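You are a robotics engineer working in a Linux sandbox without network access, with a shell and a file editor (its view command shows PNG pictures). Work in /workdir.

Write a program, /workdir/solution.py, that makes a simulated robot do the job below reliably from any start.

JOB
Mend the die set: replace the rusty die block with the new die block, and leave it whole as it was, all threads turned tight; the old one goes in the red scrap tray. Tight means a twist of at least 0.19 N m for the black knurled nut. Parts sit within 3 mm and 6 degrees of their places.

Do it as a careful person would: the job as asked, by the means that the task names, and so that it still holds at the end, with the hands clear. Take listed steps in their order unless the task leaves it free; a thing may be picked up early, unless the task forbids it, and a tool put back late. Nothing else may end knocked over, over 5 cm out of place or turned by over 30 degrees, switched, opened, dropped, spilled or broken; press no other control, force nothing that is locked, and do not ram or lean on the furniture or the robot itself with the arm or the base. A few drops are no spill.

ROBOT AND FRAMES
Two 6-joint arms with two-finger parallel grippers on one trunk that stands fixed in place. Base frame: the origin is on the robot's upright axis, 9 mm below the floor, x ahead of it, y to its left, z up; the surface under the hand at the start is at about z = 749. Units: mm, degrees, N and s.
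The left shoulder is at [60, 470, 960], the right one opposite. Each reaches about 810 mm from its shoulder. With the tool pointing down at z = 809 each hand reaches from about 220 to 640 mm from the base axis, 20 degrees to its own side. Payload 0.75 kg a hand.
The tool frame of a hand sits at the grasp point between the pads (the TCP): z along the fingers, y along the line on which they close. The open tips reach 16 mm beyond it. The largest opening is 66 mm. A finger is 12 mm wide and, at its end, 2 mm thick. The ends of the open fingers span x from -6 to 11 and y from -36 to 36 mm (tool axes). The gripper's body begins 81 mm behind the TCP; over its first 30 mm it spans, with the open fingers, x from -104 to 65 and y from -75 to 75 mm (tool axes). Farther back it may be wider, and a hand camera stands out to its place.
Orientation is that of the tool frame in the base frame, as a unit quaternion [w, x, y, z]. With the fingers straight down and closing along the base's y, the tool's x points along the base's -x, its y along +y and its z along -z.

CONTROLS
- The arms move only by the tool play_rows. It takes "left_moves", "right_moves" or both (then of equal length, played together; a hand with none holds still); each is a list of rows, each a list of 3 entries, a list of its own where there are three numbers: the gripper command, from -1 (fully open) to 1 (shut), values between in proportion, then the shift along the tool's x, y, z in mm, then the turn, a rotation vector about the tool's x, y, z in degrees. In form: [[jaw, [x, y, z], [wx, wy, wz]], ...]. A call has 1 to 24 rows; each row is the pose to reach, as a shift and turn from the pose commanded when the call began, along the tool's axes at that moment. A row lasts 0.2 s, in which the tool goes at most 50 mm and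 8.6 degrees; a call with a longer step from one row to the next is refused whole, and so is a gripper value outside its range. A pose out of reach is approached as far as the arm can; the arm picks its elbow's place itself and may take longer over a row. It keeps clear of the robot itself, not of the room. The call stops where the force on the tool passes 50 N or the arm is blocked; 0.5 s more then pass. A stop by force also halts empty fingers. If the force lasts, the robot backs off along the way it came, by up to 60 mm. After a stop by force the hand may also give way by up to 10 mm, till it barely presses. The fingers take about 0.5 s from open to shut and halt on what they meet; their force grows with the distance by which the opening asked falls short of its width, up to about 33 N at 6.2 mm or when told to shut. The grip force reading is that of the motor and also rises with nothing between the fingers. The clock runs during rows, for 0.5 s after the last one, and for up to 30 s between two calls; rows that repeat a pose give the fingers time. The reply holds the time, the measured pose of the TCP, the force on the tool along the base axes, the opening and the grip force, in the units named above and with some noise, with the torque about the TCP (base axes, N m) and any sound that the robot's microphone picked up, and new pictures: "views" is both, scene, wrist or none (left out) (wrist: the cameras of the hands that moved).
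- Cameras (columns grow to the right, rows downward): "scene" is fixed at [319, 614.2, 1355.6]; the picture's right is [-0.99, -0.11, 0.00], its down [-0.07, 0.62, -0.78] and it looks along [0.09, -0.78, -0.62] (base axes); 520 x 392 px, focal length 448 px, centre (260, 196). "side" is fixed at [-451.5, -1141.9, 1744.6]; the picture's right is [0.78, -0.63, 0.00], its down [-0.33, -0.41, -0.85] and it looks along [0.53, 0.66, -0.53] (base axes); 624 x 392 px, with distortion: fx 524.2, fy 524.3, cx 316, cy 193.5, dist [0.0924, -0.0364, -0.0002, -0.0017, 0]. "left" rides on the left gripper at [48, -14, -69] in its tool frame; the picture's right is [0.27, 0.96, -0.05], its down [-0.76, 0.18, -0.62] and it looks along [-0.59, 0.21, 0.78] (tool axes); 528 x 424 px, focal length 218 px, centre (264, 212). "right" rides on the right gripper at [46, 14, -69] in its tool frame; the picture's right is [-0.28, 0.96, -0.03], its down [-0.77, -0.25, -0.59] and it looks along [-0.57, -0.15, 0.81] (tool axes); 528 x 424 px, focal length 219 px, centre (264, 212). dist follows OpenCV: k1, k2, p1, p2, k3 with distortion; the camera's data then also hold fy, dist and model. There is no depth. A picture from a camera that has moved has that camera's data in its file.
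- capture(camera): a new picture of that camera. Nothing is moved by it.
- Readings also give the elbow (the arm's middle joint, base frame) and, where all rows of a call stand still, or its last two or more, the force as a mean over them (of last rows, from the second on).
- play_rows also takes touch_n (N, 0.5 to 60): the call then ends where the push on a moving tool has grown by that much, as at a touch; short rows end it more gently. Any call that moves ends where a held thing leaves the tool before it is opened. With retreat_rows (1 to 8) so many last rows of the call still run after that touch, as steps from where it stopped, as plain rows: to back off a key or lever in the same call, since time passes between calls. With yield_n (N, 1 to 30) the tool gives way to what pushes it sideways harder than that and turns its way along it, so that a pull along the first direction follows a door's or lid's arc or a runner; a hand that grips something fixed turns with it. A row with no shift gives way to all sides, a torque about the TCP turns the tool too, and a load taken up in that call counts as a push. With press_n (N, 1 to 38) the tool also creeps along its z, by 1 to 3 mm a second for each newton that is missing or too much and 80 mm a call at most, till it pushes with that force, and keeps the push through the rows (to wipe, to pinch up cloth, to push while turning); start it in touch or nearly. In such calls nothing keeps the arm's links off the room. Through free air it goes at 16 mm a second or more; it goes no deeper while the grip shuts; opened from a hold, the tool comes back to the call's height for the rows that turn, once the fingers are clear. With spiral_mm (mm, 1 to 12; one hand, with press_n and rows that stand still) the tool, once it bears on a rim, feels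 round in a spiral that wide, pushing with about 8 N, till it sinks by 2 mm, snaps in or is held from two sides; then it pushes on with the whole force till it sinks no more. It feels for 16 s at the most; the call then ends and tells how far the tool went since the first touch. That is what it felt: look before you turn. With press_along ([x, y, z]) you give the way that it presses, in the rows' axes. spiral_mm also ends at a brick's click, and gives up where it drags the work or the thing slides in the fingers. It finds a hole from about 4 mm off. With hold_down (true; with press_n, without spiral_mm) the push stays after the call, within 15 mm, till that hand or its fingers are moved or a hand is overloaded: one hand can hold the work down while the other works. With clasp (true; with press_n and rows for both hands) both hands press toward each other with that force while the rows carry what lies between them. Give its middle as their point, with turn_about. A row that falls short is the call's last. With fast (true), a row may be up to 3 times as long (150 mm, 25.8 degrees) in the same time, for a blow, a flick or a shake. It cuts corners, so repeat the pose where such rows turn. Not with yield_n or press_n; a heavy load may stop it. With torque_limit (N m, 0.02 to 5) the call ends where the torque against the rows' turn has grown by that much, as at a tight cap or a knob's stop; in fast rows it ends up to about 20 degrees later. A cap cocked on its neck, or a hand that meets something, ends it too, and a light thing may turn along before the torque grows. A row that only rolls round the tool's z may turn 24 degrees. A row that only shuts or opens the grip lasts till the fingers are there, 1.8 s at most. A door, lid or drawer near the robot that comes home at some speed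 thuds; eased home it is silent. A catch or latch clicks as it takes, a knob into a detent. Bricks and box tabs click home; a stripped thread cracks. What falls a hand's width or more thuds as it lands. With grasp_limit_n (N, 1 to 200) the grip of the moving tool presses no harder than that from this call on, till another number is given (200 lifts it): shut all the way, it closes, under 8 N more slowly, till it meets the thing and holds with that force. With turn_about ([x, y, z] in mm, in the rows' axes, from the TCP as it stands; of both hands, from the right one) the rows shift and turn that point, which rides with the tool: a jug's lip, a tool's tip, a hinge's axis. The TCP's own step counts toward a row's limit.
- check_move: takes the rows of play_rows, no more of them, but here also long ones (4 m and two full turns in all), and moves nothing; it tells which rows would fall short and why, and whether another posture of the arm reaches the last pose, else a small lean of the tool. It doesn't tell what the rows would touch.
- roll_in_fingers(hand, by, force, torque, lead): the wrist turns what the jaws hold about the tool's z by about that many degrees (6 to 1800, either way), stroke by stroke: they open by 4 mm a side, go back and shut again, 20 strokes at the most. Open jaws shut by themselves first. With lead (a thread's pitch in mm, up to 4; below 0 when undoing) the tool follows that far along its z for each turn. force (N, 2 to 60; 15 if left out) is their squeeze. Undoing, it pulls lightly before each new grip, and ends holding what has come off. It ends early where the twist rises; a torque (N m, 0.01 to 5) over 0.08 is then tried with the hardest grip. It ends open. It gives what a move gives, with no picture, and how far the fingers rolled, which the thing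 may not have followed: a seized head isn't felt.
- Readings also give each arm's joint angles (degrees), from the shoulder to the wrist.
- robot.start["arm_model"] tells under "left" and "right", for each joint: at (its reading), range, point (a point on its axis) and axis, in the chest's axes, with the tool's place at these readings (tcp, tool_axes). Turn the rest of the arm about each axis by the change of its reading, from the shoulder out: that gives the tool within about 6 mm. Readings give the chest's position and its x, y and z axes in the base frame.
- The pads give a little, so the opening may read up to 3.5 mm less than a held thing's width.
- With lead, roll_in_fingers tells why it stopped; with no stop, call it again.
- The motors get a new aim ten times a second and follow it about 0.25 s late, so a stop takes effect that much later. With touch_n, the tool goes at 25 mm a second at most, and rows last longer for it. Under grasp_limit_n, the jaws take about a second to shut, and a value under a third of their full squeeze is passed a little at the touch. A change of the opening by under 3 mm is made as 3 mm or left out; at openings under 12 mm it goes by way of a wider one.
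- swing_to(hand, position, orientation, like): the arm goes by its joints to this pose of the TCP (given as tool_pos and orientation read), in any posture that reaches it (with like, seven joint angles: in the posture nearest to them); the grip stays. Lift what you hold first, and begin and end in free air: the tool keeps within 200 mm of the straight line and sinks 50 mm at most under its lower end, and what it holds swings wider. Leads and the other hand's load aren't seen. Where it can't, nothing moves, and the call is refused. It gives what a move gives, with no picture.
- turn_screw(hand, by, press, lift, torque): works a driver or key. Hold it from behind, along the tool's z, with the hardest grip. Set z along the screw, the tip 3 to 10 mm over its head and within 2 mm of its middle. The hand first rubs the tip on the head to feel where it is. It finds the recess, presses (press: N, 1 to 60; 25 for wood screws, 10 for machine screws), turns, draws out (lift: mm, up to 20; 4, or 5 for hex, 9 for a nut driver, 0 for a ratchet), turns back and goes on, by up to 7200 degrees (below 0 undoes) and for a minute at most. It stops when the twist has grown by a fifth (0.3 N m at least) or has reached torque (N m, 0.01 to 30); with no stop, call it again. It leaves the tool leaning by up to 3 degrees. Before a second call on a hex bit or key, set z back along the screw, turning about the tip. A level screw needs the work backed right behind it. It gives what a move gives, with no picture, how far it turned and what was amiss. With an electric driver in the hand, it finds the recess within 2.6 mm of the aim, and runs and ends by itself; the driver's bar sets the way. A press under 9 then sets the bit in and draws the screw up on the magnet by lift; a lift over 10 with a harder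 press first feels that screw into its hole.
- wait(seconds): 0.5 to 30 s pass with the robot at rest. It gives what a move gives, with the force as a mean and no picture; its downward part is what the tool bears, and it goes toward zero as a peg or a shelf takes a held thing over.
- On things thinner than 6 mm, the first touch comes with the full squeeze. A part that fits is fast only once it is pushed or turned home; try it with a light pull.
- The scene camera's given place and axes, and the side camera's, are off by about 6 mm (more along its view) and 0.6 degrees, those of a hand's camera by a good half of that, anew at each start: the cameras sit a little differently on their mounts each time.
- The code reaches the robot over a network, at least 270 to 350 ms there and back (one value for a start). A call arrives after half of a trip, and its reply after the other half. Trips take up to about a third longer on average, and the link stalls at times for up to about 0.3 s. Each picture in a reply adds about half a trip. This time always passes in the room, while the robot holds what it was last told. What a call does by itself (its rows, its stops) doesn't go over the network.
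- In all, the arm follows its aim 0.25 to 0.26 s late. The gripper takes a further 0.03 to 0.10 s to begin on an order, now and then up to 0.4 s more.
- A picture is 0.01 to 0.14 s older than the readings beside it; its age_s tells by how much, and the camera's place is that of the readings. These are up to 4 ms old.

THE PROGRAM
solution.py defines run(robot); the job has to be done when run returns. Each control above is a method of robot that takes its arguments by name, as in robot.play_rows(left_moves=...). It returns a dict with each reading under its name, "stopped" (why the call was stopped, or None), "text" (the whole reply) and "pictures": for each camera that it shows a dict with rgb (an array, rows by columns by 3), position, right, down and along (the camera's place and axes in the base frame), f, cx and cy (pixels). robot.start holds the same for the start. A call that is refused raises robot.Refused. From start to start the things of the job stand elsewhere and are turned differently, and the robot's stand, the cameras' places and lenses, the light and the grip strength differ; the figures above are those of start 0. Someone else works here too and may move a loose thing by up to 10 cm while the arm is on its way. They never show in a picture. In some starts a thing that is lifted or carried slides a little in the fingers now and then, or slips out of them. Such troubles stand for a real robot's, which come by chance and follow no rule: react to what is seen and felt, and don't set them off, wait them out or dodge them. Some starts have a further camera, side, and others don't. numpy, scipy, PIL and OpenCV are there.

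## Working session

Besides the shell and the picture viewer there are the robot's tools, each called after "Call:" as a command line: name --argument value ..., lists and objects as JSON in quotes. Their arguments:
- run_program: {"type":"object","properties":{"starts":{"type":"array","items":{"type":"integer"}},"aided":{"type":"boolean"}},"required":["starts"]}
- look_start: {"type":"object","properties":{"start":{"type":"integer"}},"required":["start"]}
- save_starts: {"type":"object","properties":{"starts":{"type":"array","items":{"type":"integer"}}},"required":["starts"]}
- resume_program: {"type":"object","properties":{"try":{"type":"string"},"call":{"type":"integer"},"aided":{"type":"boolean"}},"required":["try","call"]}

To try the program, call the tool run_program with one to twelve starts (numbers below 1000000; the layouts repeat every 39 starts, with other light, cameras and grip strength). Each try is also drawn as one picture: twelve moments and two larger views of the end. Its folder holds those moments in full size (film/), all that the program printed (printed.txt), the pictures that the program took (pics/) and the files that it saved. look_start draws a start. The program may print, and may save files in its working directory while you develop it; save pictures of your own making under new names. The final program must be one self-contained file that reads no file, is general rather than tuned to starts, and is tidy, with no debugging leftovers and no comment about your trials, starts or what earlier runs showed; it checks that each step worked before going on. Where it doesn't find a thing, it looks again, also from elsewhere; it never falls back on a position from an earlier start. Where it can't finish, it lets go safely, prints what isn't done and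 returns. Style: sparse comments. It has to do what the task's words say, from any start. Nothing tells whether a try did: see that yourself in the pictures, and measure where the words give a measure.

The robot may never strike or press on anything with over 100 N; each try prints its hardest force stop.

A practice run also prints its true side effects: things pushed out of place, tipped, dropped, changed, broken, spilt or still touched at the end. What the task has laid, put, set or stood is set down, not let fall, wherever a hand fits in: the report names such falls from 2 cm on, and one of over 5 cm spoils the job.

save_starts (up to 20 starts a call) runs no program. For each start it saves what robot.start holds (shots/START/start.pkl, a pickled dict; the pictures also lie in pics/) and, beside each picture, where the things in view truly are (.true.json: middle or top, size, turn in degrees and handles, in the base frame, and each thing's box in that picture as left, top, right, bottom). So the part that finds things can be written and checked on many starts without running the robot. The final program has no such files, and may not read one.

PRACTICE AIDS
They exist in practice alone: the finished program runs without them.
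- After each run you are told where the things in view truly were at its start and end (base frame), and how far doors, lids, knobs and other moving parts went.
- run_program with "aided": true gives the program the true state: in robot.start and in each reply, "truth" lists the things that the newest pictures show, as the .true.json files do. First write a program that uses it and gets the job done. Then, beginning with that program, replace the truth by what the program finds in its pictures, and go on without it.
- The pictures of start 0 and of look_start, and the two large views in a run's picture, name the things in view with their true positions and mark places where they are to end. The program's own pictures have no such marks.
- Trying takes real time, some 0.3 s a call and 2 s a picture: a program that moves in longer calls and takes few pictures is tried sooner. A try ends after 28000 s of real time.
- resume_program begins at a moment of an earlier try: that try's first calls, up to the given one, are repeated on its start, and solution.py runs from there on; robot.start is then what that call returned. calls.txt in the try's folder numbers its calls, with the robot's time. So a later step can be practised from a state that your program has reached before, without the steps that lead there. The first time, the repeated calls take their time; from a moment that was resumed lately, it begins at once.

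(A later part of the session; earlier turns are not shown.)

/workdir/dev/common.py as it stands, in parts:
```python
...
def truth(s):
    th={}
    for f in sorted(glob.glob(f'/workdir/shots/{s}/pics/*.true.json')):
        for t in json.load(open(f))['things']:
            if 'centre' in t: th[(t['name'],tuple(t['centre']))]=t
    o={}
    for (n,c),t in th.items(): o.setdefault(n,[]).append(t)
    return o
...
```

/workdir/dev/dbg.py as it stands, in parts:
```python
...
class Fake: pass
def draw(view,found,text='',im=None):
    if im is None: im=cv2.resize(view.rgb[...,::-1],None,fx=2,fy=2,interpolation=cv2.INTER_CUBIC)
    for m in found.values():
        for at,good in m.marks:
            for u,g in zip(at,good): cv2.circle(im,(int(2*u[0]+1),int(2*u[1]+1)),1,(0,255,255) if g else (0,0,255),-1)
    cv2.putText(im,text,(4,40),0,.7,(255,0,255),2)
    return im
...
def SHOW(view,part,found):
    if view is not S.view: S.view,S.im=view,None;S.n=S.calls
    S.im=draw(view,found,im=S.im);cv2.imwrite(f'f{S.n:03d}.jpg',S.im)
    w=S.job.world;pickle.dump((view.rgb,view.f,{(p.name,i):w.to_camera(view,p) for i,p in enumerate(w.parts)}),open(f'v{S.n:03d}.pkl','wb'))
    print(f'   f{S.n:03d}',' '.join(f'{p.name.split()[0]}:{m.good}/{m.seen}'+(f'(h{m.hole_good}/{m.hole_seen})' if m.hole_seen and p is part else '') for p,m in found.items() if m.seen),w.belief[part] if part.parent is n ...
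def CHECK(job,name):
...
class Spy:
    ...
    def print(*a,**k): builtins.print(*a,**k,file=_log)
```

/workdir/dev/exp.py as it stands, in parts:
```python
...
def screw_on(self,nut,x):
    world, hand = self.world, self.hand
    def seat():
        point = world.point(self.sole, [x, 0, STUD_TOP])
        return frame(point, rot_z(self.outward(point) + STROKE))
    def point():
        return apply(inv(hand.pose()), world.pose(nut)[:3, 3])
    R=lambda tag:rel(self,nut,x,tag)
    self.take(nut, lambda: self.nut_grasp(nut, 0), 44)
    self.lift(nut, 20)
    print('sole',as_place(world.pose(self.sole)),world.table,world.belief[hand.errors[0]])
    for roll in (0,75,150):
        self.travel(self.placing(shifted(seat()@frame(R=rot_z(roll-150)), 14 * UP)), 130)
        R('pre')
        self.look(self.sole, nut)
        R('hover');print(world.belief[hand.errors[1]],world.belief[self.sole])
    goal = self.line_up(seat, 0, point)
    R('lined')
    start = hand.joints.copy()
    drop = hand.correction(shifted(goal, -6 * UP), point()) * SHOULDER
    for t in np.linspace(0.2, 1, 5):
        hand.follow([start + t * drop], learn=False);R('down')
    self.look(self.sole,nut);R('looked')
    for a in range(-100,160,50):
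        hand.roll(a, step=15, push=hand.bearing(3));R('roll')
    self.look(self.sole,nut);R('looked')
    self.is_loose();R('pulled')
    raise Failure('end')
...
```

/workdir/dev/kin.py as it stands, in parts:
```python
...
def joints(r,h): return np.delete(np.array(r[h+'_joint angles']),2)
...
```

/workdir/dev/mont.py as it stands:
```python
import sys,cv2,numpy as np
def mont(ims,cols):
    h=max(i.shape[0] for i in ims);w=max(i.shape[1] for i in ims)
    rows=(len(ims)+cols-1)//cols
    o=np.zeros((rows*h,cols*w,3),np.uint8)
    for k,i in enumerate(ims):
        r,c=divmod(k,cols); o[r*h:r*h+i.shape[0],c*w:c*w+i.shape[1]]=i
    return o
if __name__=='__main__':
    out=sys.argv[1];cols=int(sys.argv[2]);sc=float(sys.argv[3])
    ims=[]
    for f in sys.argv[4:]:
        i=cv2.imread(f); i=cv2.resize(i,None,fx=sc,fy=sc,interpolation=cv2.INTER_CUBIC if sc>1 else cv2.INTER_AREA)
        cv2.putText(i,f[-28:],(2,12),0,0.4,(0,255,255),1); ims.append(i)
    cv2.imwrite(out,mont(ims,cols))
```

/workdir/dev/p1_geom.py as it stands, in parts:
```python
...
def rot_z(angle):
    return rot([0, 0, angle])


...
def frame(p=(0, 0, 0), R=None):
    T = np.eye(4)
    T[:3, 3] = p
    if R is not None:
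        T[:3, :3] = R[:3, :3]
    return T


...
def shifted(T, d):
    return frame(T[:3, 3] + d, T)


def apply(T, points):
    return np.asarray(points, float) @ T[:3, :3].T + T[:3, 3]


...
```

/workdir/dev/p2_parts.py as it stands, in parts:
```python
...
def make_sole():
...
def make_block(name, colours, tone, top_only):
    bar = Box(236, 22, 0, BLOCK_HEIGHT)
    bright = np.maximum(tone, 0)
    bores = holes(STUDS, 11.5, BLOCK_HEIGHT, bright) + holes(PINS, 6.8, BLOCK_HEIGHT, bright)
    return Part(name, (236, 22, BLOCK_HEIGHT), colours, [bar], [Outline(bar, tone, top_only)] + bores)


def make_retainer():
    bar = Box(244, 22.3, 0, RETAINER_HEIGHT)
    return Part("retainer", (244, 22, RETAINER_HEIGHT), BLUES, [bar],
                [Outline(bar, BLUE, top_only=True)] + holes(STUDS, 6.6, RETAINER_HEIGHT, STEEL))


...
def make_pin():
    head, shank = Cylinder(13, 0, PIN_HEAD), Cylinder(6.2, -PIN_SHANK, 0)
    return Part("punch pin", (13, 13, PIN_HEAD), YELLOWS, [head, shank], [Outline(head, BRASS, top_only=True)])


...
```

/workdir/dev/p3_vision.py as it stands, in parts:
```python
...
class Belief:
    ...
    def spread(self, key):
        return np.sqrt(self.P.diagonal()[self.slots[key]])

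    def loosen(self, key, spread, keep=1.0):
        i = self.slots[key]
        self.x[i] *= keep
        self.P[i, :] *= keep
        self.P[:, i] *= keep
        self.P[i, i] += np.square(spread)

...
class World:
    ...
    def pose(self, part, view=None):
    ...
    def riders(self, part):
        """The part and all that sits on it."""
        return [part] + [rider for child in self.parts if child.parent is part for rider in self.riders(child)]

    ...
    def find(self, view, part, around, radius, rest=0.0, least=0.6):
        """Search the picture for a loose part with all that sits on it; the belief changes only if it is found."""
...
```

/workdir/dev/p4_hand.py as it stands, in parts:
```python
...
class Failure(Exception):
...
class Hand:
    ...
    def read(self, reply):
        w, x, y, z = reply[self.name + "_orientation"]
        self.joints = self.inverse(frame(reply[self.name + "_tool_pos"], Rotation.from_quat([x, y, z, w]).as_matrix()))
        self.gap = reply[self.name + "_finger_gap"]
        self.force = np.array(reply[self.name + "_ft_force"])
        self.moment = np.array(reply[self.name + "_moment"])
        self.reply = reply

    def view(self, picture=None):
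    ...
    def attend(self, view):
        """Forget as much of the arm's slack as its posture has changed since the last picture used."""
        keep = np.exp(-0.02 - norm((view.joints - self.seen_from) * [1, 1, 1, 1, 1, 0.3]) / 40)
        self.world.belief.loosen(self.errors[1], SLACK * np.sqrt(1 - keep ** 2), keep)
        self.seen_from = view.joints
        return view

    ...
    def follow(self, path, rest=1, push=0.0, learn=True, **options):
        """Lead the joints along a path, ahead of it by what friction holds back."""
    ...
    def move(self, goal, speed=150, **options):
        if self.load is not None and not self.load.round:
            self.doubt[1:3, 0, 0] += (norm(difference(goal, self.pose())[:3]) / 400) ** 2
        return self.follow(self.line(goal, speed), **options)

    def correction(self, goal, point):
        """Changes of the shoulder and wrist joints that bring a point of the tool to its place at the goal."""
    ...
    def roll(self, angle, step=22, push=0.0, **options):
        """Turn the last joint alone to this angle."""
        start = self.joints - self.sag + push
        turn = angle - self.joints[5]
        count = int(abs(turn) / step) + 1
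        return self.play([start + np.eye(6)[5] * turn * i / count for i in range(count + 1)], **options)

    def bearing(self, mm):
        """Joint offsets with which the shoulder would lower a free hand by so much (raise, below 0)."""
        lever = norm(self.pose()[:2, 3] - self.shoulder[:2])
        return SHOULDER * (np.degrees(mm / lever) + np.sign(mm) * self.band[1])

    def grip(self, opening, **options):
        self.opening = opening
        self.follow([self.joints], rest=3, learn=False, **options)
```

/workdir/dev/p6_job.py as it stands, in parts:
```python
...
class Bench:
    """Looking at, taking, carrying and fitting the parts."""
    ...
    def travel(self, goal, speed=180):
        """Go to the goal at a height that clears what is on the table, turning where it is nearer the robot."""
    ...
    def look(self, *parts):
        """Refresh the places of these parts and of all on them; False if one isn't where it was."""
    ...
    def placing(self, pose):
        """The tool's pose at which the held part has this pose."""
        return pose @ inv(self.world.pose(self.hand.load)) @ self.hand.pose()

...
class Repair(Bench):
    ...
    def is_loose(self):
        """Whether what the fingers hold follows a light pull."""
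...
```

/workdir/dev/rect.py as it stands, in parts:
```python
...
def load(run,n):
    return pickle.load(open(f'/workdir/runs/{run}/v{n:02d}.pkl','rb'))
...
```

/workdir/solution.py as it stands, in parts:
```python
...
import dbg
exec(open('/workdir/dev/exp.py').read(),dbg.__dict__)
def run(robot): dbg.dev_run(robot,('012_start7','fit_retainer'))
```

```bash
cd /workdir && grep -v '^   f' runs/013_start7/log.txt | cut -c1-230 | head -50
```

```text
take nut [ 0.74  0.99  2.06  0.29 -0.13  0.04] 22.4
sole [ 402.14  -92.84 -101.54] 747.8461528725411 [-0.76  0.01 -0.58  4.33  0.45 -1.04]
pre 420 bel [ 0.12  1.36 16.8 ] true [ 1.03 -0.18 17.05] yaw -145.0 tilt 0 sole [405.0, -100.0] -102.0 F [2.7 3.8 4.3] M [-0.26  0.13  0.  ] gap 22.4 q7 1.3
hover 421 bel [-0.5   0.92 15.69] true [ 0.99 -0.18 17.05] yaw -145.0 tilt 0 sole [405.0, -100.0] -102.0 F [2.7 3.8 4.3] M [-0.26  0.13  0.  ] gap 22.4 q7 1.3
[-0.05  0.01  0.   -0.1  -0.06 -0.01] [-2.23  0.43  0.12 -0.08 -0.07 -0.32]
pre 424 bel [-1.38  0.53 14.41] true [-0.19  0.6  16.06] yaw -70.0 tilt 1 sole [405.0, -100.0] -102.0 F [2.6 3.7 4.4] M [-0.23  0.14  0.04] gap 22.4 q7 -74.0
hover 425 bel [-1.95 -0.98 13.73] true [-0.21  0.6  16.06] yaw -70.0 tilt 1 sole [405.0, -100.0] -102.0 F [2.6 3.7 4.4] M [-0.23  0.14  0.04] gap 22.4 q7 -74.1
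[-0.06  0.07 -0.39 -0.06  0.14 -0.  ] [-1.72 -0.46  0.12 -0.08 -0.07 -0.62]
pre 428 bel [ 0.92  0.13 16.12] true [ 1.55  1.99 18.05] yaw 5.0 tilt 0 sole [405.0, -100.0] -102.0 F [-1.2 -0.8  3.1] M [-0.1   0.14 -0.02] gap 22.4 q7 -149.2
hover 429 bel [ 0.65 -1.73 11.88] true [ 1.54  1.98 18.05] yaw 5.0 tilt 0 sole [405.0, -100.0] -102.0 F [-1.2 -0.8  3.1] M [-0.1   0.14 -0.02] gap 22.4 q7 -149.2
[-0.12  0.11 -4.15  0.4   0.79 -0.01] [-0.24 -1.37  0.16 -0.06 -0.09 -0.28]
  line False [-1.44  0.45 -4.95 -0.23 -0.38 -0.09] [ 0.33 -0.21 -0.  ]
  line True [-1.6  -0.23 -4.75 -0.37 -0.37  0.1 ] [ 0.24 -0.02 -0.16]
  line True [-1.7  -0.17 -4.78 -0.45 -0.6   0.11] [ 0.25 -0.02 -0.17]
  line True [-0.82  0.63 -2.67 -0.4  -0.74  0.14] [ 0.19 -0.2  -0.19]
  line True [ 0.64  1.72  2.09 -0.34 -0.58 -0.27] [ 0.09 -0.3   0.23]
  line False [ 2.61  2.04 -1.71  0.23 -0.25 -0.34] [-0.21 -0.99  0.41]
lined 455 bel [ 2.61 -2.24  1.71] true [3.88 0.4  8.06] yaw 5.0 tilt 2 sole [405.0, -100.0] -102.0 F [-0.9 -2.8 -6.2] M [ 0.28 -0.11  0.  ] gap 22.4 q7 -148.1
down 456 bel [ 2.53 -2.98  1.99] true [4.86 0.6  8.06] yaw 5.0 tilt 2 sole [405.0, -100.0] -102.0 F [2.5 3.5 3.8] M [-0.15  0.2  -0.04] gap 22.4 q7 -147.9
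down 457 bel [ 3.37 -4.65 -1.07] true [ 5.25 -1.36  6.06] yaw 5.0 tilt 2 sole [405.0, -100.0] -102.0 F [2.3 3.6 4.1] M [-0.27  0.11 -0.02] gap 22.4 q7 -147.8
down 458 bel [ 4.88 -3.12 -3.27] true [7.01 0.01 3.06] yaw 5.0 tilt 2 sole [405.0, -100.0] -102.0 F [-6.7 -8.3  2.7] M [-0.06  0.07  0.02] gap 22.4 q7 -148.0
down 459 bel [ 4.43 -2.87 -3.28] true [6.81 0.99 3.05] yaw 5.0 tilt 2 sole [405.0, -100.0] -102.0 F [-1.5 -3.3  2.8] M [-0.26  0.19 -0.03] gap 22.4 q7 -147.9
down 460 bel [ 4.96 -3.25 -5.78] true [7.01 0.01 1.06] yaw 5.0 tilt 2 sole [405.0, -100.0] -102.0 F [-7.  -8.8  1.2] M [-0.02 -0.07  0.01] gap 22.4 q7 -147.9
looked 461 bel [ 5.46 -3.12 -5.17] true [7.01 0.01 1.06] yaw 5.0 tilt 2 sole [405.0, -100.0] -102.0 F [-7.  -8.8  1.2] M [-0.02 -0.07  0.01] gap 22.4 q7 -147.9
roll 462 bel [ 7.05 -3.3  -6.43] true [ 9.17 -0.57  0.06] yaw -42.0 tilt 2 sole [405.0, -100.0] -102.0 F [2.8 5.4 3.7] M [-0.24  0.2  -0.07] gap 22.4 q7 -100.3
roll 463 bel [ 10.43  -4.6  -10.35] true [13.69 -2.72 -3.94] yaw -92.0 tilt 3 sole [405.0, -100.0] -102.0 F [4.3 5.6 2.9] M [-0.23  0.17  0.  ] gap 22.4 q7 -50.3
roll 464 bel [ 11.18  -7.19 -11.22] true [13.3  -5.86 -4.94] yaw -142.0 tilt 3 sole [405.0, -100.0] -102.0 F [7.6 9.6 7.9] M [0.03 0.16 0.  ] gap 22.4 q7 -0.4
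roll 465 bel [  9.86 -10.92 -11.42] true [ 11.16 -10.38  -4.93] yaw 169.0 tilt 3 sole [405.0, -100.0] -102.0 F [-3.2 -1.   5. ] M [ 0.13 -0.04  0.03] gap 22.4 q7 49.5
roll 466 bel [  6.93 -15.25 -11.68] true [  7.84 -14.12  -4.92] yaw 119.0 tilt 2 sole [405.0, -100.0] -102.0 F [-2.2  1.4  4.3] M [-0.11  0.04  0.06] gap 22.4 q7 99.4
roll 467 bel [  4.63 -18.4  -11.72] true [  5.1  -15.7   -5.91] yaw 69.0 tilt 2 sole [405.0, -100.0] -102.0 F [0.3 4.9 5.3] M [-0.26  0.17  0.03] gap 22.4 q7 149.4
looked 468 bel [  7.73 -16.57  -7.62] true [  5.15 -15.69  -5.92] yaw 69.0 tilt 2 sole [405.0, -100.0] -102.0 F [0.3 4.9 5.3] M [-0.26  0.17  0.03] gap 22.4 q7 149.8
  rise 5.7 -6.2 0.83 1.12
pulled 469 bel [  6.46 -15.65  -1.87] true [  4.95 -14.69   0.08] yaw 69.0 tilt 2 sole [405.0, -100.0] -102.0 F [ 5.6  7.2 -6.2] M [ 0.32 -0.12  0.02] gap 22.4 q7 149.8
Traceback (most recent call last):
  File "/workdir/dev/dbg.py", line 43, in dev_run
    getattr(job,st)();CHECK(job,st)
    ~~~~~~~~~~~~~~~^^
  File "/workdir/dev/p6_job.py", line 540, in screw_nuts_on
    self.screw_on(nut, x)
    ~~~~~~~~~~~~~^^^^^^^^
  File "<string>", line 40, in screw_on
dbg.Failure: end
```

```bash
cd /workdir && python3 dev/mont.py /tmp/m.png 2 0.9 runs/013_start7/f421.jpg runs/013_start7/f425.jpg runs/013_start7/f429.jpg runs/013_start7/f468.jpg; grep '^   f' runs/013_start7/log.txt | head -8
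```

```text
   f411 nut:67/67(h18/18) 
   f421 die:131/131 new:31/32 retainer:54/60 
   f421 nut:44/44(h18/18) [-0.14 -0.23  0.05 -0.45  0.11  0.  ]
   f425 die:79/107 new:28/32 retainer:51/59 
   f425 nut:45/45(h18/18) [-0.3  -0.3   0.27 -0.41  0.12  0.  ]
   f429 die:67/106 new:48/50 retainer:52/68 
   f429 nut:42/45(h18/18) [-0.37 -0.33  0.21 -0.32 -0.56  0.  ]
   f431 die:62/82 new:42/45 retainer:42/42 
```

View /tmp/m.png

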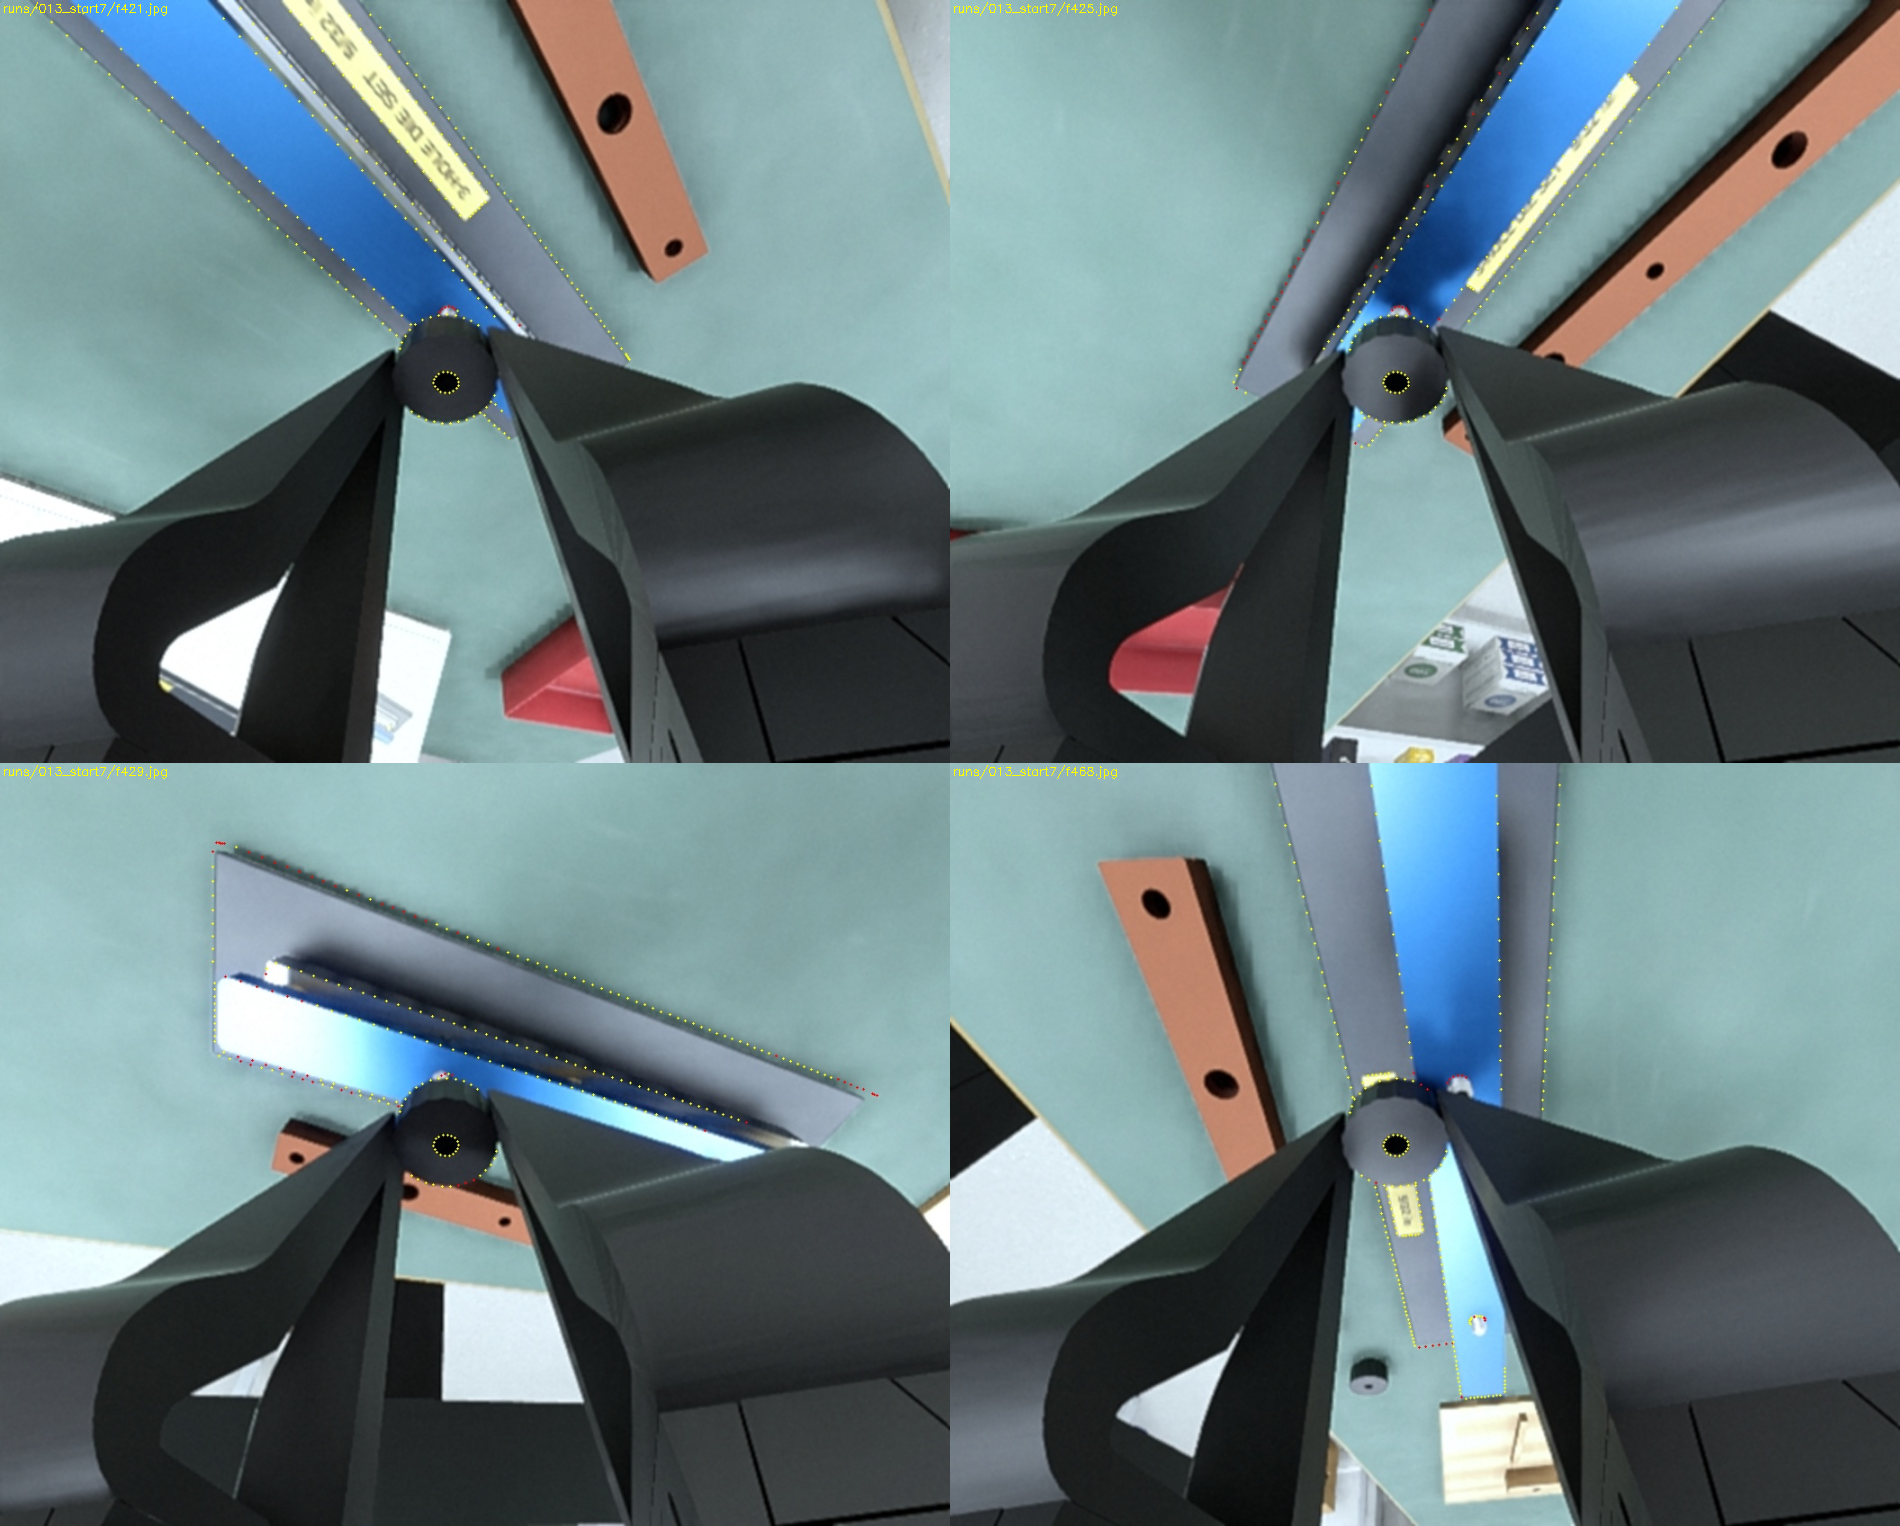

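```bash
cd /workdir && python3 - <<'EOF'
s=open('dev/exp.py').read()
s=s[:s.index("    print('sole',as_place")]+'''    self.travel(self.placing(shifted(seat()@frame(R=rot_z(-150)), 14 * UP)), 130)
    self.look(self.sole, nut)
    R('hover')
    for off in ((0,0),(0,0),(1.5,0),(0,2),(-3,0),(0,-3)):
        print('--- off',off)
        def goal(above): return self.placing(shifted(seat(),[*off,above]))
        hand.move(goal(5),40);hand.move(goal(4),30)
        hand.aim(goal(0),point());R('aimed')
        start = hand.joints.copy()
        drop = hand.correction(goal(-5), point()) * SHOULDER
        hand.follow([start + t * drop for t in np.linspace(0.2, 1, 5)], learn=False);R('down')
        hand.roll(-100, step=15, push=hand.bearing(3));R('roll')
        hand.roll(STROKE, step=15, push=hand.bearing(3));R('roll')
        loose=self.is_loose();R('pulled')
        if not loose:
            hand.roll(-164);R('back')
            loose=self.is_loose();R('pulled')
            if not loose:
                hand.grip(42);hand.roll(STROKE);R('open');hand.grip(0);hand.roll(-STROKE)
                loose=self.is_loose();R('pulled')
                if not loose:break
        hand.move(shifted(hand.pose(),8*UP),40)
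        self.travel(self.placing(shifted(seat()@frame(R=rot_z(-150)), 14 * UP)), 130) if 0 else hand.move(self.placing(shifted(seat()@frame(R=rot_z(-150)), 14 * UP)), 60)
        self.look(self.sole, nut);R('hover')
    raise Failure('end')
Repair.screw_on=screw_on
'''
open('dev/exp.py','w').write(s)
EOF
```

```text
(no output)
```

Call:
resume_program --try "012_start7" --call 407 --aided true

```text
start 7: the program ran to its end; ended at 915 s after 111 calls; force stops 0; side effects: ds nut1 is still touched; picture: runs/014_start7/film.png
truly, at the start (base frame, mm): die set sole middle [452.0, -51.0, 773.0], turned -110.0 degrees; new die block middle [503.0, -389.0, 764.0], turned 134.0 degrees; punch pin middle [485.0, 43.0, 771.0], turned -110.0 degrees; blue retainer middle [452.0, -51.0, 790.0], turned -110.0 degrees; black knurled nut middle [469.0, -4.0, 801.0], turned -1.0 degrees; black knurled nut middle [435.0, -98.0, 801.0], turned -25.0 degrees; rusty die block middle [452.0, -51.0, 763.0], turned -110.0 degrees; red scrap tray top [545.0, 234.0, 750.0], turned -82.0 degrees; red scrap tray middle [545.0, 234.0, 763.0], turned -82.0 degrees; die set leaflet middle [733.0, -100.0, 879.0], turned -92.0 degrees
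truly, at the end (base frame, mm): die set sole middle [402.0, -99.0, 773.0], turned -99.0 degrees; new die block middle [402.0, -99.0, 763.0], turned -99.0 degrees; punch pin middle [418.0, 0.0, 771.0], turned -99.0 degrees; blue retainer middle [403.0, -99.0, 790.0], turned -99.0 degrees; black knurled nut middle [409.0, -51.0, 822.0], turned 153.0 degrees; black knurled nut middle [307.0, -244.0, 754.0], turned -108.0 degrees; rusty die block middle [329.0, -89.0, 754.0], turned -107.0 degrees; red scrap tray top [545.0, 234.0, 750.0], turned -82.0 degrees; die set leaflet middle [733.0, -100.0, 879.0], turned -92.0 degrees; red scrap tray middle [545.0, 234.0, 763.0], turned -82.0 degrees; spares board middle [425.0, -454.0, 757.0], turned -106.0 degrees
FAILED screw_nuts_on 518 Failure('end')
```

```bash
cd /workdir && grep -v '^   f' runs/014_start7/log.txt | sed 's/sole \[405.0, -100.0\] -102.0//; s/gap 22.4//' | cut -c1-190 | head -70
```

```text
take nut [ 1.39  0.87  1.86  0.13 -0.41  0.03] 22.4
hover 423 bel [-3.31  2.05 15.41] true [-1.35  1.38 17.05] yaw -145.0 tilt 1  F [2.7 3.7 4.3] M [-0.28  0.1  -0.03]  q7 1.1
--- off (0, 0)
aimed 430 bel [-2.06  0.31  5.48] true [-1.36  1.37  8.05] yaw 5.0 tilt 1  F [ 5.6  7.3 -0.3] M [-0.31  0.24 -0.03]  q7 -149.7
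down 431 bel [ 0.18 -0.86 -3.32] true [-0.19  0.57 -0.95] yaw 5.0 tilt 0  F [-3.7 -5.2  5.1] M [-0.34  0.06  0.  ]  q7 -149.6
roll 432 bel [-0.77 -0.81 -3.49] true [-0.2   0.57 -1.95] yaw -44.0 tilt 0  F [-2.4 -2.1  4. ] M [ 0.23 -0.14  0.02]  q7 -100.7
roll 433 bel [ 0.86  0.1  -4.45] true [-0.2   0.57 -1.95] yaw 66.0 tilt 0  F [-5.6 -6.5  2.8] M [ 0.06 -0.17  0.  ]  q7 149.4
  rise -0.1 -7.1 0.9 1.06
pulled 434 bel [ 0.9   0.12 -4.58] true [-0.2   0.57 -1.95] yaw 66.0 tilt 0  F [ 9.7 12.7 -7.1] M [-0.56  0.1  -0.01]  q7 149.7
back 435 bel [-0.07 -0.75 -3.9 ] true [-0.19  0.57 -0.95] yaw 19.0 tilt 0  F [7.7 9.7 3.4] M [-0.35  0.18 -0.05]  q7 -163.2
  rise 0.7 -7.4 0.9 1.06
  rise 7.2 -4.7 0.9 1.06
pulled 437 bel [-2.12  0.71  3.26] true [-2.34  1.17  6.05] yaw 19.0 tilt 1  F [ 6.4  7.7 -4.7] M [-0.07  0.08 -0.02]  q7 -163.3
hover 440 bel [ 1.58  0.63 12.75] true [ 3.16 -0.78 15.05] yaw -145.0 tilt 1  F [11.4 13.6 -3.9] M [ 0.11 -0.11  0.07]  q7 1.1
--- off (0, 0)
aimed 447 bel [-0.92  0.59  4.79] true [-1.36  1.37  7.05] yaw 5.0 tilt 1  F [ 3.3  4.9 -0.3] M [-0.31  0.12 -0.02]  q7 -149.7
down 448 bel [ 0.92 -0.35 -1.73] true [0.79 0.77 0.05] yaw 5.0 tilt 1  F [3.  2.6 4.3] M [-0.24  0.19 -0.04]  q7 -149.7
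roll 449 bel [-0.55 -0.55 -3.72] true [-0.   -0.41 -1.95] yaw -44.0 tilt 0  F [-13.3 -14.8   1.2] M [ 0.81 -0.48  0.08]  q7 -100.5
roll 450 bel [ 1.18  0.13 -4.42] true [-0.2   0.57 -1.95] yaw 65.0 tilt 0  F [-3.  -5.6  8.7] M [ 0.53 -0.27  0.02]  q7 149.6
  rise -0.0 -10.2 0.85 1.08
pulled 451 bel [ 1.19 -0.12 -4.44] true [-0.2   0.57 -1.95] yaw 65.0 tilt 0  F [  8.4  11.  -10.2] M [ 0.46 -0.43  0.04]  q7 149.9
back 452 bel [ 0.28 -0.54 -2.56] true [-0.2   0.57  0.05] yaw 18.0 tilt 1  F [ -8.2 -12.7  -1.6] M [ 0.23 -0.16  0.03]  q7 -163.2
  rise 3.3 -7.0 0.85 1.08
pulled 453 bel [-0.85 -0.4   0.76] true [-1.17  0.38  3.05] yaw 18.0 tilt 1  F [ 1.4  2.4 -7. ] M [ 0.19 -0.26  0.06]  q7 -163.5
hover 456 bel [ 0.53 -0.03 12.42] true [ 2.17 -0.98 15.05] yaw -145.0 tilt 1  F [ 0.8 -0.4 -5.2] M [ 0.15 -0.06  0.07]  q7 0.9
--- off (1.5, 0)
aimed 461 bel [-0.21  1.32 -0.52] true [-0.58  2.54  1.05] yaw 5.0 tilt 1  F [11.6 12.1 -0.2] M [-0.2   0.23 -0.07]  q7 -150.1
down 462 bel [-0.07 -1.   -3.96] true [ 0.    0.46 -1.95] yaw -4.0 tilt 0 sole [407.0, -100.0] -101.0 F [-10.3 -12.2   2.5] M [ 0.53 -0.04  0.03] gap 22.7 q7 -150.0
roll 463 bel [-2.29 -1.   -4.15] true [ 0.    0.46 -1.95] yaw -53.0 tilt 0 sole [407.0, -100.0] -101.0 F [-2.8 -4.1  1.5] M [ 0.09 -0.13  0.05] gap 22.7 q7 -100.6
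roll 464 bel [ 1.91  1.8  -4.74] true [ 0.    0.46 -1.95] yaw 58.0 tilt 0 sole [407.0, -100.0] -101.0 F [-3.5 -5.9  6.9] M [ 0.14 -0.5   0.08] gap 22.7 q7 149.4
  rise -0.1 -7.9 0.94 1.1
pulled 465 bel [ 1.91  1.44 -4.88] true [ 0.    0.46 -1.95] yaw 57.0 tilt 0 sole [407.0, -100.0] -101.0 F [14.8 19.6 -7.9] M [-0.45 -0.18  0.  ] gap 22.7 q7 149.6
back 466 bel [ 0.4  -5.02 -4.38] true [ 0.38 -0.62 -0.95] yaw 12.0 tilt 0 sole [404.0, -99.0] -100.0 F [-0.2  2.5  2.7] M [-0.04 -0.01  0.02] gap 22.7 q7 -163.3
  rise 0.3 -5.6 0.94 1.1
pulled 467 bel [ 0.45 -5.26 -4.06] true [ 0.38 -0.62 -0.95] yaw 12.0 tilt 1 sole [404.0, -99.0] -100.0 F [ 9.7 12.6 -5.6] M [ 0.08 -0.25  0.05] gap 22.7 q7 -163.6
open 469 bel [ 0.13 -3.33 -1.78] true [ 0.38 -0.62 -0.95] yaw 13.0 tilt 0 sole [404.0, -99.0] -100.0 F [ 0.8  0.1 -1.4] M [ 0.07 -0.16  0.03] gap 41.7 q7 149.2
  rise 4.0 -6.4 0.94 1.1
pulled 472 bel [-1.33 -4.29  2.6 ] true [-0.6  -0.81  3.06] yaw -48.0 tilt 1 sole [404.0, -99.0] -100.0 F [-0.2  0.6 -6.4] M [ 0.18 -0.27  0.08] gap 22.7 q7 -149.7
hover 475 bel [ 0.69  2.21 11.47] true [ 2.19  0.68 13.05] yaw 162.0 tilt 1 sole [404.0, -99.0] -100.0 F [14.2 15.8 -2.4] M [-0.23  0.14  0.03] gap 22.7 q7 1.1
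--- off (0, 2)
aimed 479 bel [-3.27  0.63  4.6 ] true [-1.93  1.03  7.06] yaw -48.0 tilt 0 sole [404.0, -99.0] -100.0 F [-1.2 -1.1 -1.2] M [ 0.27 -0.12  0.04] gap 22.7 q7 -149.5
down 480 bel [-1.17 -0.36 -3.31] true [-0.63 -0.79 -0.94] yaw -46.0 tilt 0 sole [404.0, -99.0] -100.0 F [2.3 0.7 5.6] M [ 0.03  0.23 -0.03] gap 22.7 q7 -149.5
roll 481 bel [-1.8   0.01 -3.53] true [-0.64 -0.79 -1.94] yaw -95.0 tilt 0 sole [404.0, -99.0] -100.0 F [1.4 2.4 7.9] M [ 0.31 -0.22  0.03] gap 22.7 q7 -100.4
roll 482 bel [-0.37 -0.01 -4.12] true [-0.64 -0.79 -1.94] yaw 14.0 tilt 0 sole [404.0, -99.0] -100.0 F [ 0.4 -0.2  4. ] M [-0.11 -0.14  0.01] gap 22.7 q7 149.5
  rise -0.1 -9.1 0.85 1.12
pulled 483 bel [-0.5  -0.13 -4.25] true [-0.64 -0.79 -1.94] yaw 14.0 tilt 0 sole [404.0, -99.0] -100.0 F [ 4.2  4.  -9.1] M [-0.09 -0.27 -0.03] gap 22.7 q7 149.8
back 484 bel [-1.03 -1.08 -3.65] true [-0.47 -0.91 -0.94] yaw -33.0 tilt 0 sole [404.0, -99.0] -99.0 F [4.2 5.1 0.4] M [-0.24  0.18 -0.02] gap 22.7 q7 -163.3
  rise 5.6 -5.2 0.85 1.12
pulled 485 bel [-2.39 -0.35  1.96] true [-1.61 -0.07  4.06] yaw -33.0 tilt 1 sole [404.0, -99.0] -99.0 F [ 8.6 10.3 -5.2] M [-0.03 -0.06  0.06] gap 22.7 q7 -163.6
hover 488 bel [ 1.87  0.07 13.92] true [ 2.66 -1.42 16.05] yaw 163.0 tilt 1 sole [404.0, -99.0] -99.0 F [ 4.5  3.7 -5.1] M [ 0.23 -0.14  0.04] gap 22.7 q7 1.1
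--- off (-3, 0)
aimed 495 bel [-1.31 -1.81  3.49] true [-1.46 -1.05  6.06] yaw -48.0 tilt 1 sole [404.0, -99.0] -99.0 F [ 7.   9.9 -0.5] M [ 0.02 -0.07  0.03] gap 22.7 q7 -149.6
down 496 bel [ 1.39 -3.56 -2.21] true [ 0.82 -2.73  0.06] yaw -48.0 tilt 1 sole [404.0, -99.0] -99.0 F [ -7.9 -10.3   5. ] M [-0.2   0.21 -0.02] gap 22.7 q7 -149.6
roll 497 bel [-0.37 -3.51 -2.28] true [-0.17 -2.88  0.06] yaw -97.0 tilt 1 sole [404.0, -99.0] -99.0 F [-2.4 -2.9  5. ] M [ 0.12 -0.18  0.06] gap 22.7 q7 -100.7
roll 498 bel [ 1.97 -3.12 -2.1 ] true [-0.17 -2.88  0.06] yaw 13.0 tilt 1 sole [404.0, -99.0] -99.0 F [-6.8 -7.3  3. ] M [ 0.15 -0.16  0.04] gap 22.7 q7 149.5
  rise 5.9 -2.4 0.87 1.12
pulled 499 bel [ 1.16 -2.09  3.8 ] true [-0.31 -1.89  6.06] yaw 13.0 tilt 2 sole [404.0, -99.0] -99.0 F [13.2 16.7 -2.4] M [-0.28  0.1  -0.01] gap 22.7 q7 149.7
hover 502 bel [-0.15  0.28 15.27] true [ 0.53 -0.73 17.05] yaw 162.0 tilt 0 sole [404.0, -99.0] -99.0 F [ 6.   6.7 -4.3] M [ 0.08 -0.06 -0.05] gap 22.7 q7 1.1
--- off (0, -3)
aimed 509 bel [3.05 0.2  3.27] true [2.19 1.54 5.05] yaw -48.0 tilt 1 sole [404.0, -99.0] -99.0 F [-4.  -3.3 -1.3] M [-0.15  0.22 -0.07] gap 22.7 q7 -150.0
down 510 bel [ 4.26 -0.62 -2.32] true [3.32 0.7  0.05] yaw -48.0 tilt 1 sole [404.0, -99.0] -99.0 F [3.9 4.8 5.5] M [-0.2   0.24 -0.01] gap 22.7 q7 -149.8
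roll 511 bel [ 1.32 -2.49 -2.37] true [ 1.66 -1.59  0.05] yaw -97.0 tilt 1 sole [404.0, -99.0] -99.0 F [1.  1.7 8.7] M [-0.22  0.2   0.05] gap 22.7 q7 -100.5
roll 512 bel [ 2.1  -1.26 -4.24] true [ 0.36  0.23 -1.95] yaw 3.0 tilt 0 sole [402.0, -99.0] -99.0 F [-3.2 -1.9  2.4] M [ 0.02 -0.24  0.04]  q7 149.5
  rise -0.2 -8.1 0.86 1.1
pulled 513 bel [ 1.89 -1.41 -4.46] true [ 0.36  0.23 -1.95] yaw 3.0 tilt 0 sole [402.0, -99.0] -99.0 F [ 5.2  6.2 -8.1] M [ 0.05 -0.16  0.02]  q7 149.7
back 514 bel [ 1.58 -2.03 -3.96] true [ 0.36  0.23 -0.95] yaw -43.0 tilt 2 sole [402.0, -99.0] -99.0 F [1.5 1.3 2.2] M [-0.05 -0.01 -0.06]  q7 -163.4
  rise 6.0 -3.6 0.86 1.1
pulled 515 bel [ 0.04 -1.38  2.03] true [-0.78  1.08  5.05] yaw -43.0 tilt 2 sole [402.0, -99.0] -99.0 F [13.1 17.  -3.6] M [-0.25  0.13  0.01]  q7 -163.7
hover 518 bel [-0.14 -0.   13.86] true [ 1.52 -0.58 16.05] yaw 153.0 tilt 1 sole [402.0, -99.0] -99.0 F [ 5.5  6.6 -3.1] M [ 0.13 -0.09  0.07]  q7 0.8
Traceback (most recent call last):
```

```bash
cd /workdir
cat dev/t_survey.py; ls runs/013_start7/pics | head -8; cat runs/013_start7/pics/$(ls runs/013_start7/pics | grep right.json | tail -1)
```

```text
import sys,time; sys.path.insert(0,'/workdir/dev')
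import dbg
from dbg import *; import common; from mont import mont
if len(sys.argv)<2: dbg.DEBUG=lambda *a:0
ims=[]
for s in [int(a) for a in sys.argv[1:]] or (0,5,7,8,12,14,20,26,27,30):
    r=Fake();r.start,log=pickle.load(open(f'/workdir/runs/010_start{s}/log.pkl','rb'));T=common.truth(s);so=T['die set sole'][0];nb=T['new die block'][0]
    w=World();R=Hand(r,'right',w);t=time.time()
    sole,ret,new=make_sole(),make_retainer(),make_block('new',GREYS,STEEL,True);nuts=[make_nut(),make_nut()]
    for p in(sole,new): w.put(p,None,frame([-5000,0,0]),[20,20,.1,.1,.1,4])
    w.put(ret,sole,frame([0,0,RETAINER_SEAT]),[.3,.3,.2,.2,.1,.2])
    for n,x in zip(nuts,STUDS): w.put(n,sole,frame([x,0,NUT_SEAT+.5]),[.2,.2,.6,.2,.2,.1])
    V=[R.view(l[1]) for l in log[:6]];snap=w.belief.snapshot();print(s,end=' ')
    for v in V[:2]:
        f=w.find(v,sole,[400,-60],240,least=.4);print(f and (w.pose(sole)[:2,3]-so['centre'][:2]).round(),end=' ');w.belief.restore(snap)
    print(w.find(V[3],sole,np.array(so['centre'])+20,80),end=' ')
    for rnd in range(2):
        for i in (3,4,5,0,1,2):
            f=w.fit(R.attend(V[i]),w.riders(sole));print(round(f[sole].share,2),end=' ')
        P=w.pose(sole);print('k %.3f/%.3f'%(w.scale,so['size'][0]/284),P[:3,3]-[*so['centre'][:2],so['foot_top_z'][0]],round(wrap(heading(P[:,0])-so['yaw']),1),round(time.time()-t,1))
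        if not rnd: w.belief.P=snap[1].copy()
    print('   new',end='')
    for v in V[:3]: print(w.find(v,new,[430,-380],240,12) and (w.point(new,[0,0,7.5])-nb['centre']).round(),end='')
    print()
    F=Floor(w,V,sole);im,va=w.from_above(V[0],F.CORNER,F.SHAPE,F.CELL,0);im2,_=w.from_above(V[1],F.CORNER,F.SHAPE,F.CELL,0);im[~va]=im2[~va]
    im=np.clip(im,0,255).astype(np.uint8)[...,::-1].copy();im[F.bare]=im[F.bare]//2+[0,120,0];ims.append(im[::-1,::-1].copy())
    pickle.dump((w,R,V,sole,new),open(f'/tmp/w{s}.pkl','wb'))
cv2.imwrite('/tmp/m.jpg',mont(ims,4))
464_right.json
464_right.png
474_right.json
474_right.png
478_right.json
478_right.png
483_right.json
483_right.png
{"position": [411.1, 2.0, 881.1], "right": [0.9493, -0.2863, 0.1297], "down": [-0.3066, -0.7522, 0.5833], "along": [-0.0695, -0.5934, -0.8019], "f": 226.9, "cx": 264.0, "cy": 212.0, "age_s": 0.033}
```

```bash
cd /workdir && cat > dev/t_cal.py <<'EOF'
import sys,time,json,glob; sys.path.insert(0,'/workdir/dev')
import dbg
from dbg import *; import common; from mont import mont
dbg.DEBUG=lambda *a:0
fac=float(sys.argv[1]);E=[]
for s in (0,5,7,8,12,14,20,26,27,30):
    r=Fake();r.start,log=pickle.load(open(f'/workdir/runs/010_start{s}/log.pkl','rb'));T=common.truth(s);so=T['die set sole'][0]
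    b=Bench(r);w,R,sole=b.world,b.right,b.sole
    V=[R.view(l[1]) for l in log[:6]];R.seen_from=V[3].joints
    ok=w.find(V[3],sole,np.array(so['centre'])+20,80);sh=[]
    for i in (4,5):
        w.belief.loosen(sole,fac*PUSHED);f=w.fit(R.attend(V[i]),w.riders(sole));sh.append([round(m.share,2) for m in f.values()][:2])
    P=w.pose(sole);k=(so['size'][0]+T['blue retainer'][0]['size'][0]+T['rusty die block'][0]['size'][0])/(284+244+236)
    e=np.r_[100*(w.scale/k-1),P[:3,3]-[*so['centre'][:2],so['foot_top_z'][0]]];E.append(e)
    print(s,ok,e,sh,w.belief[R.errors[1]],100*w.belief.spread('scale'))
print(np.mean(E,0),np.std(E,0))
job,_=pickle.load(open('/workdir/runs/012_start7/ck_fit_retainer.pkl','rb'));w,h=job.world,job.right;h.gap=22.4
job.sole.outlines=make_sole().outlines;job.retainer.outlines=make_retainer().outlines;job.new.outlines=make_block('n',GREYS,STEEL,True).outlines
if len(sys.argv)>2: job.retainer.outlines=job.retainer.outlines[:1]+stud_tips()
for p in job.pins:p.outlines=make_pin().outlines
w.put(job.nuts[0],h,frame([1,0,19.5],DOWN),SLID);ims=[]
for f in sorted(glob.glob('/workdir/runs/013_start7/pics/*_right.json'))[1:]:
    p=json.load(open(f));p['rgb']=cv2.imread(f[:-4]+'png')[...,::-1];v=h.view(p)
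    w.belief.loosen(job.sole,fac*PUSHED);fo=w.fit(v,w.riders(job.sole));ims.append(draw(v,fo))
    print(f[-14:],apply(inv(w.seat(job.sole,-54,STUD_TOP)),w.pose(job.nuts[0])[:3,3]),w.belief[h.errors[1]],[f'{m.good}/{m.seen}' for m in fo.values() if m.seen])
cv2.imwrite('/tmp/m.jpg',mont([i[:560] for i in ims[:3]+ims[-1:]],2))
EOF
python3 dev/t_cal.py 1
```

```text
0 True [0.33 3.14 2.28 2.22] [[0.99, 0.97], [0.98, 0.98]] [ 0.07  0.01 -0.08  0.16  0.17  0.  ] [1.14]
5 True [-0.38 -2.12 -2.39 -0.81] [[1.0, 0.99], [1.0, 1.0]] [-0.01  0.02  0.36 -0.11 -0.14 -0.  ] [1.3]
7 True [ 1.25 -1.02  7.13 -1.57] [[0.91, 1.0], [0.77, 1.0]] [ 0.04  0.01 -0.08  0.19  0.06  0.  ] [0.98]
8 True [-0.35 13.96 -6.87  1.94] [[0.99, 0.97], [0.98, 0.94]] [ 0.02 -0.16  0.5  -0.02  0.1   0.  ] [1.22]
12 True [-0.51 -1.57  3.75  0.  ] [[0.99, 0.97], [1.0, 0.99]] [ 0.05  0.01  0.05 -0.08  0.04 -0.  ] [1.07]
14 True [ 0.04  0.82 -1.11 -1.99] [[1.0, 1.0], [0.94, 0.97]] [-0.04 -0.01 -0.17 -0.03  0.   -0.  ] [1.05]
20 True [-0.49  7.24 -4.89  3.01] [[0.97, 1.0], [0.8, 0.97]] [-0.03 -0.03 -0.15 -0.08  0.   -0.  ] [1.16]
26 True [-0.1  -4.46  1.15 -1.06] [[1.0, 0.99], [1.0, 0.97]] [-0.04  0.05 -0.05 -0.07  0.08  0.  ] [1.04]
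27 True [-0.12  5.55 -4.16  4.38] [[0.98, 1.0], [0.91, 0.97]] [0.01 0.02 0.08 0.03 0.26 0.  ] [1.21]
30 True [ 0.58  3.1  -1.45  2.5 ] [[1.0, 0.99], [0.99, 0.92]] [-0.02 -0.02  0.08  0.13 -0.05 -0.  ] [1.05]
[ 0.03  2.46 -0.66  0.86] [0.53 5.15 4.06 2.1 ]
474_right.json [-0.48  0.75 18.64] [ 0.02 -0.02  0.39  0.08  0.11  0.  ] ['86/86', '32/32', '52/59']
478_right.json [-1.49 -1.04 16.61] [-0.02  0.05 -0.31  0.05  0.2   0.  ] ['78/106', '28/32', '51/58']
483_right.json [ 2.17 -0.54 18.1 ] [-0.07  0.03 -0.97  0.07  0.09 -0.01] ['29/39', '51/51', '50/71']
485_right.json [ 1.68  2.59 11.33] [-0.07  0.03 -0.98 -0.01  0.16 -0.  ] ['10/11', '46/46', '42/45']
489_right.json [ 0.92  2.64 11.25] [-0.07  0.03 -1.12 -0.04  0.17 -0.  ] ['10/11', '46/46', '31/43']
495_right.json [ 0.88  2.63 11.31] [-0.06  0.03 -1.05 -0.05  0.19 -0.  ] ['10/11', '46/46', '42/43']
501_right.json [1.88 1.89 9.19] [-0.06  0.03 -0.9  -0.04  0.2  -0.  ] ['10/11', '46/46', '36/42']
507_right.json [3.39 0.65 4.14] [-0.06  0.03 -0.66 -0.09  0.23 -0.  ] ['9/10', '44/45', '39/42']
509_right.json [ 4.21 -1.1   8.13] [-0.06  0.02 -0.83 -0.1   0.19 -0.  ] ['19/27', '48/48', '60/61']
516_right.json [ 7.04 -1.93  0.92] [-0.05  0.02 -0.8  -0.09  0.19 -0.  ] ['9/10', '46/47', '56/60']
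523_right.json [  7.17 -16.3   -4.67] [-0.03 -0.1  -0.02 -0.11 -0.17 -0.  ] ['113/114', '88/100']
```

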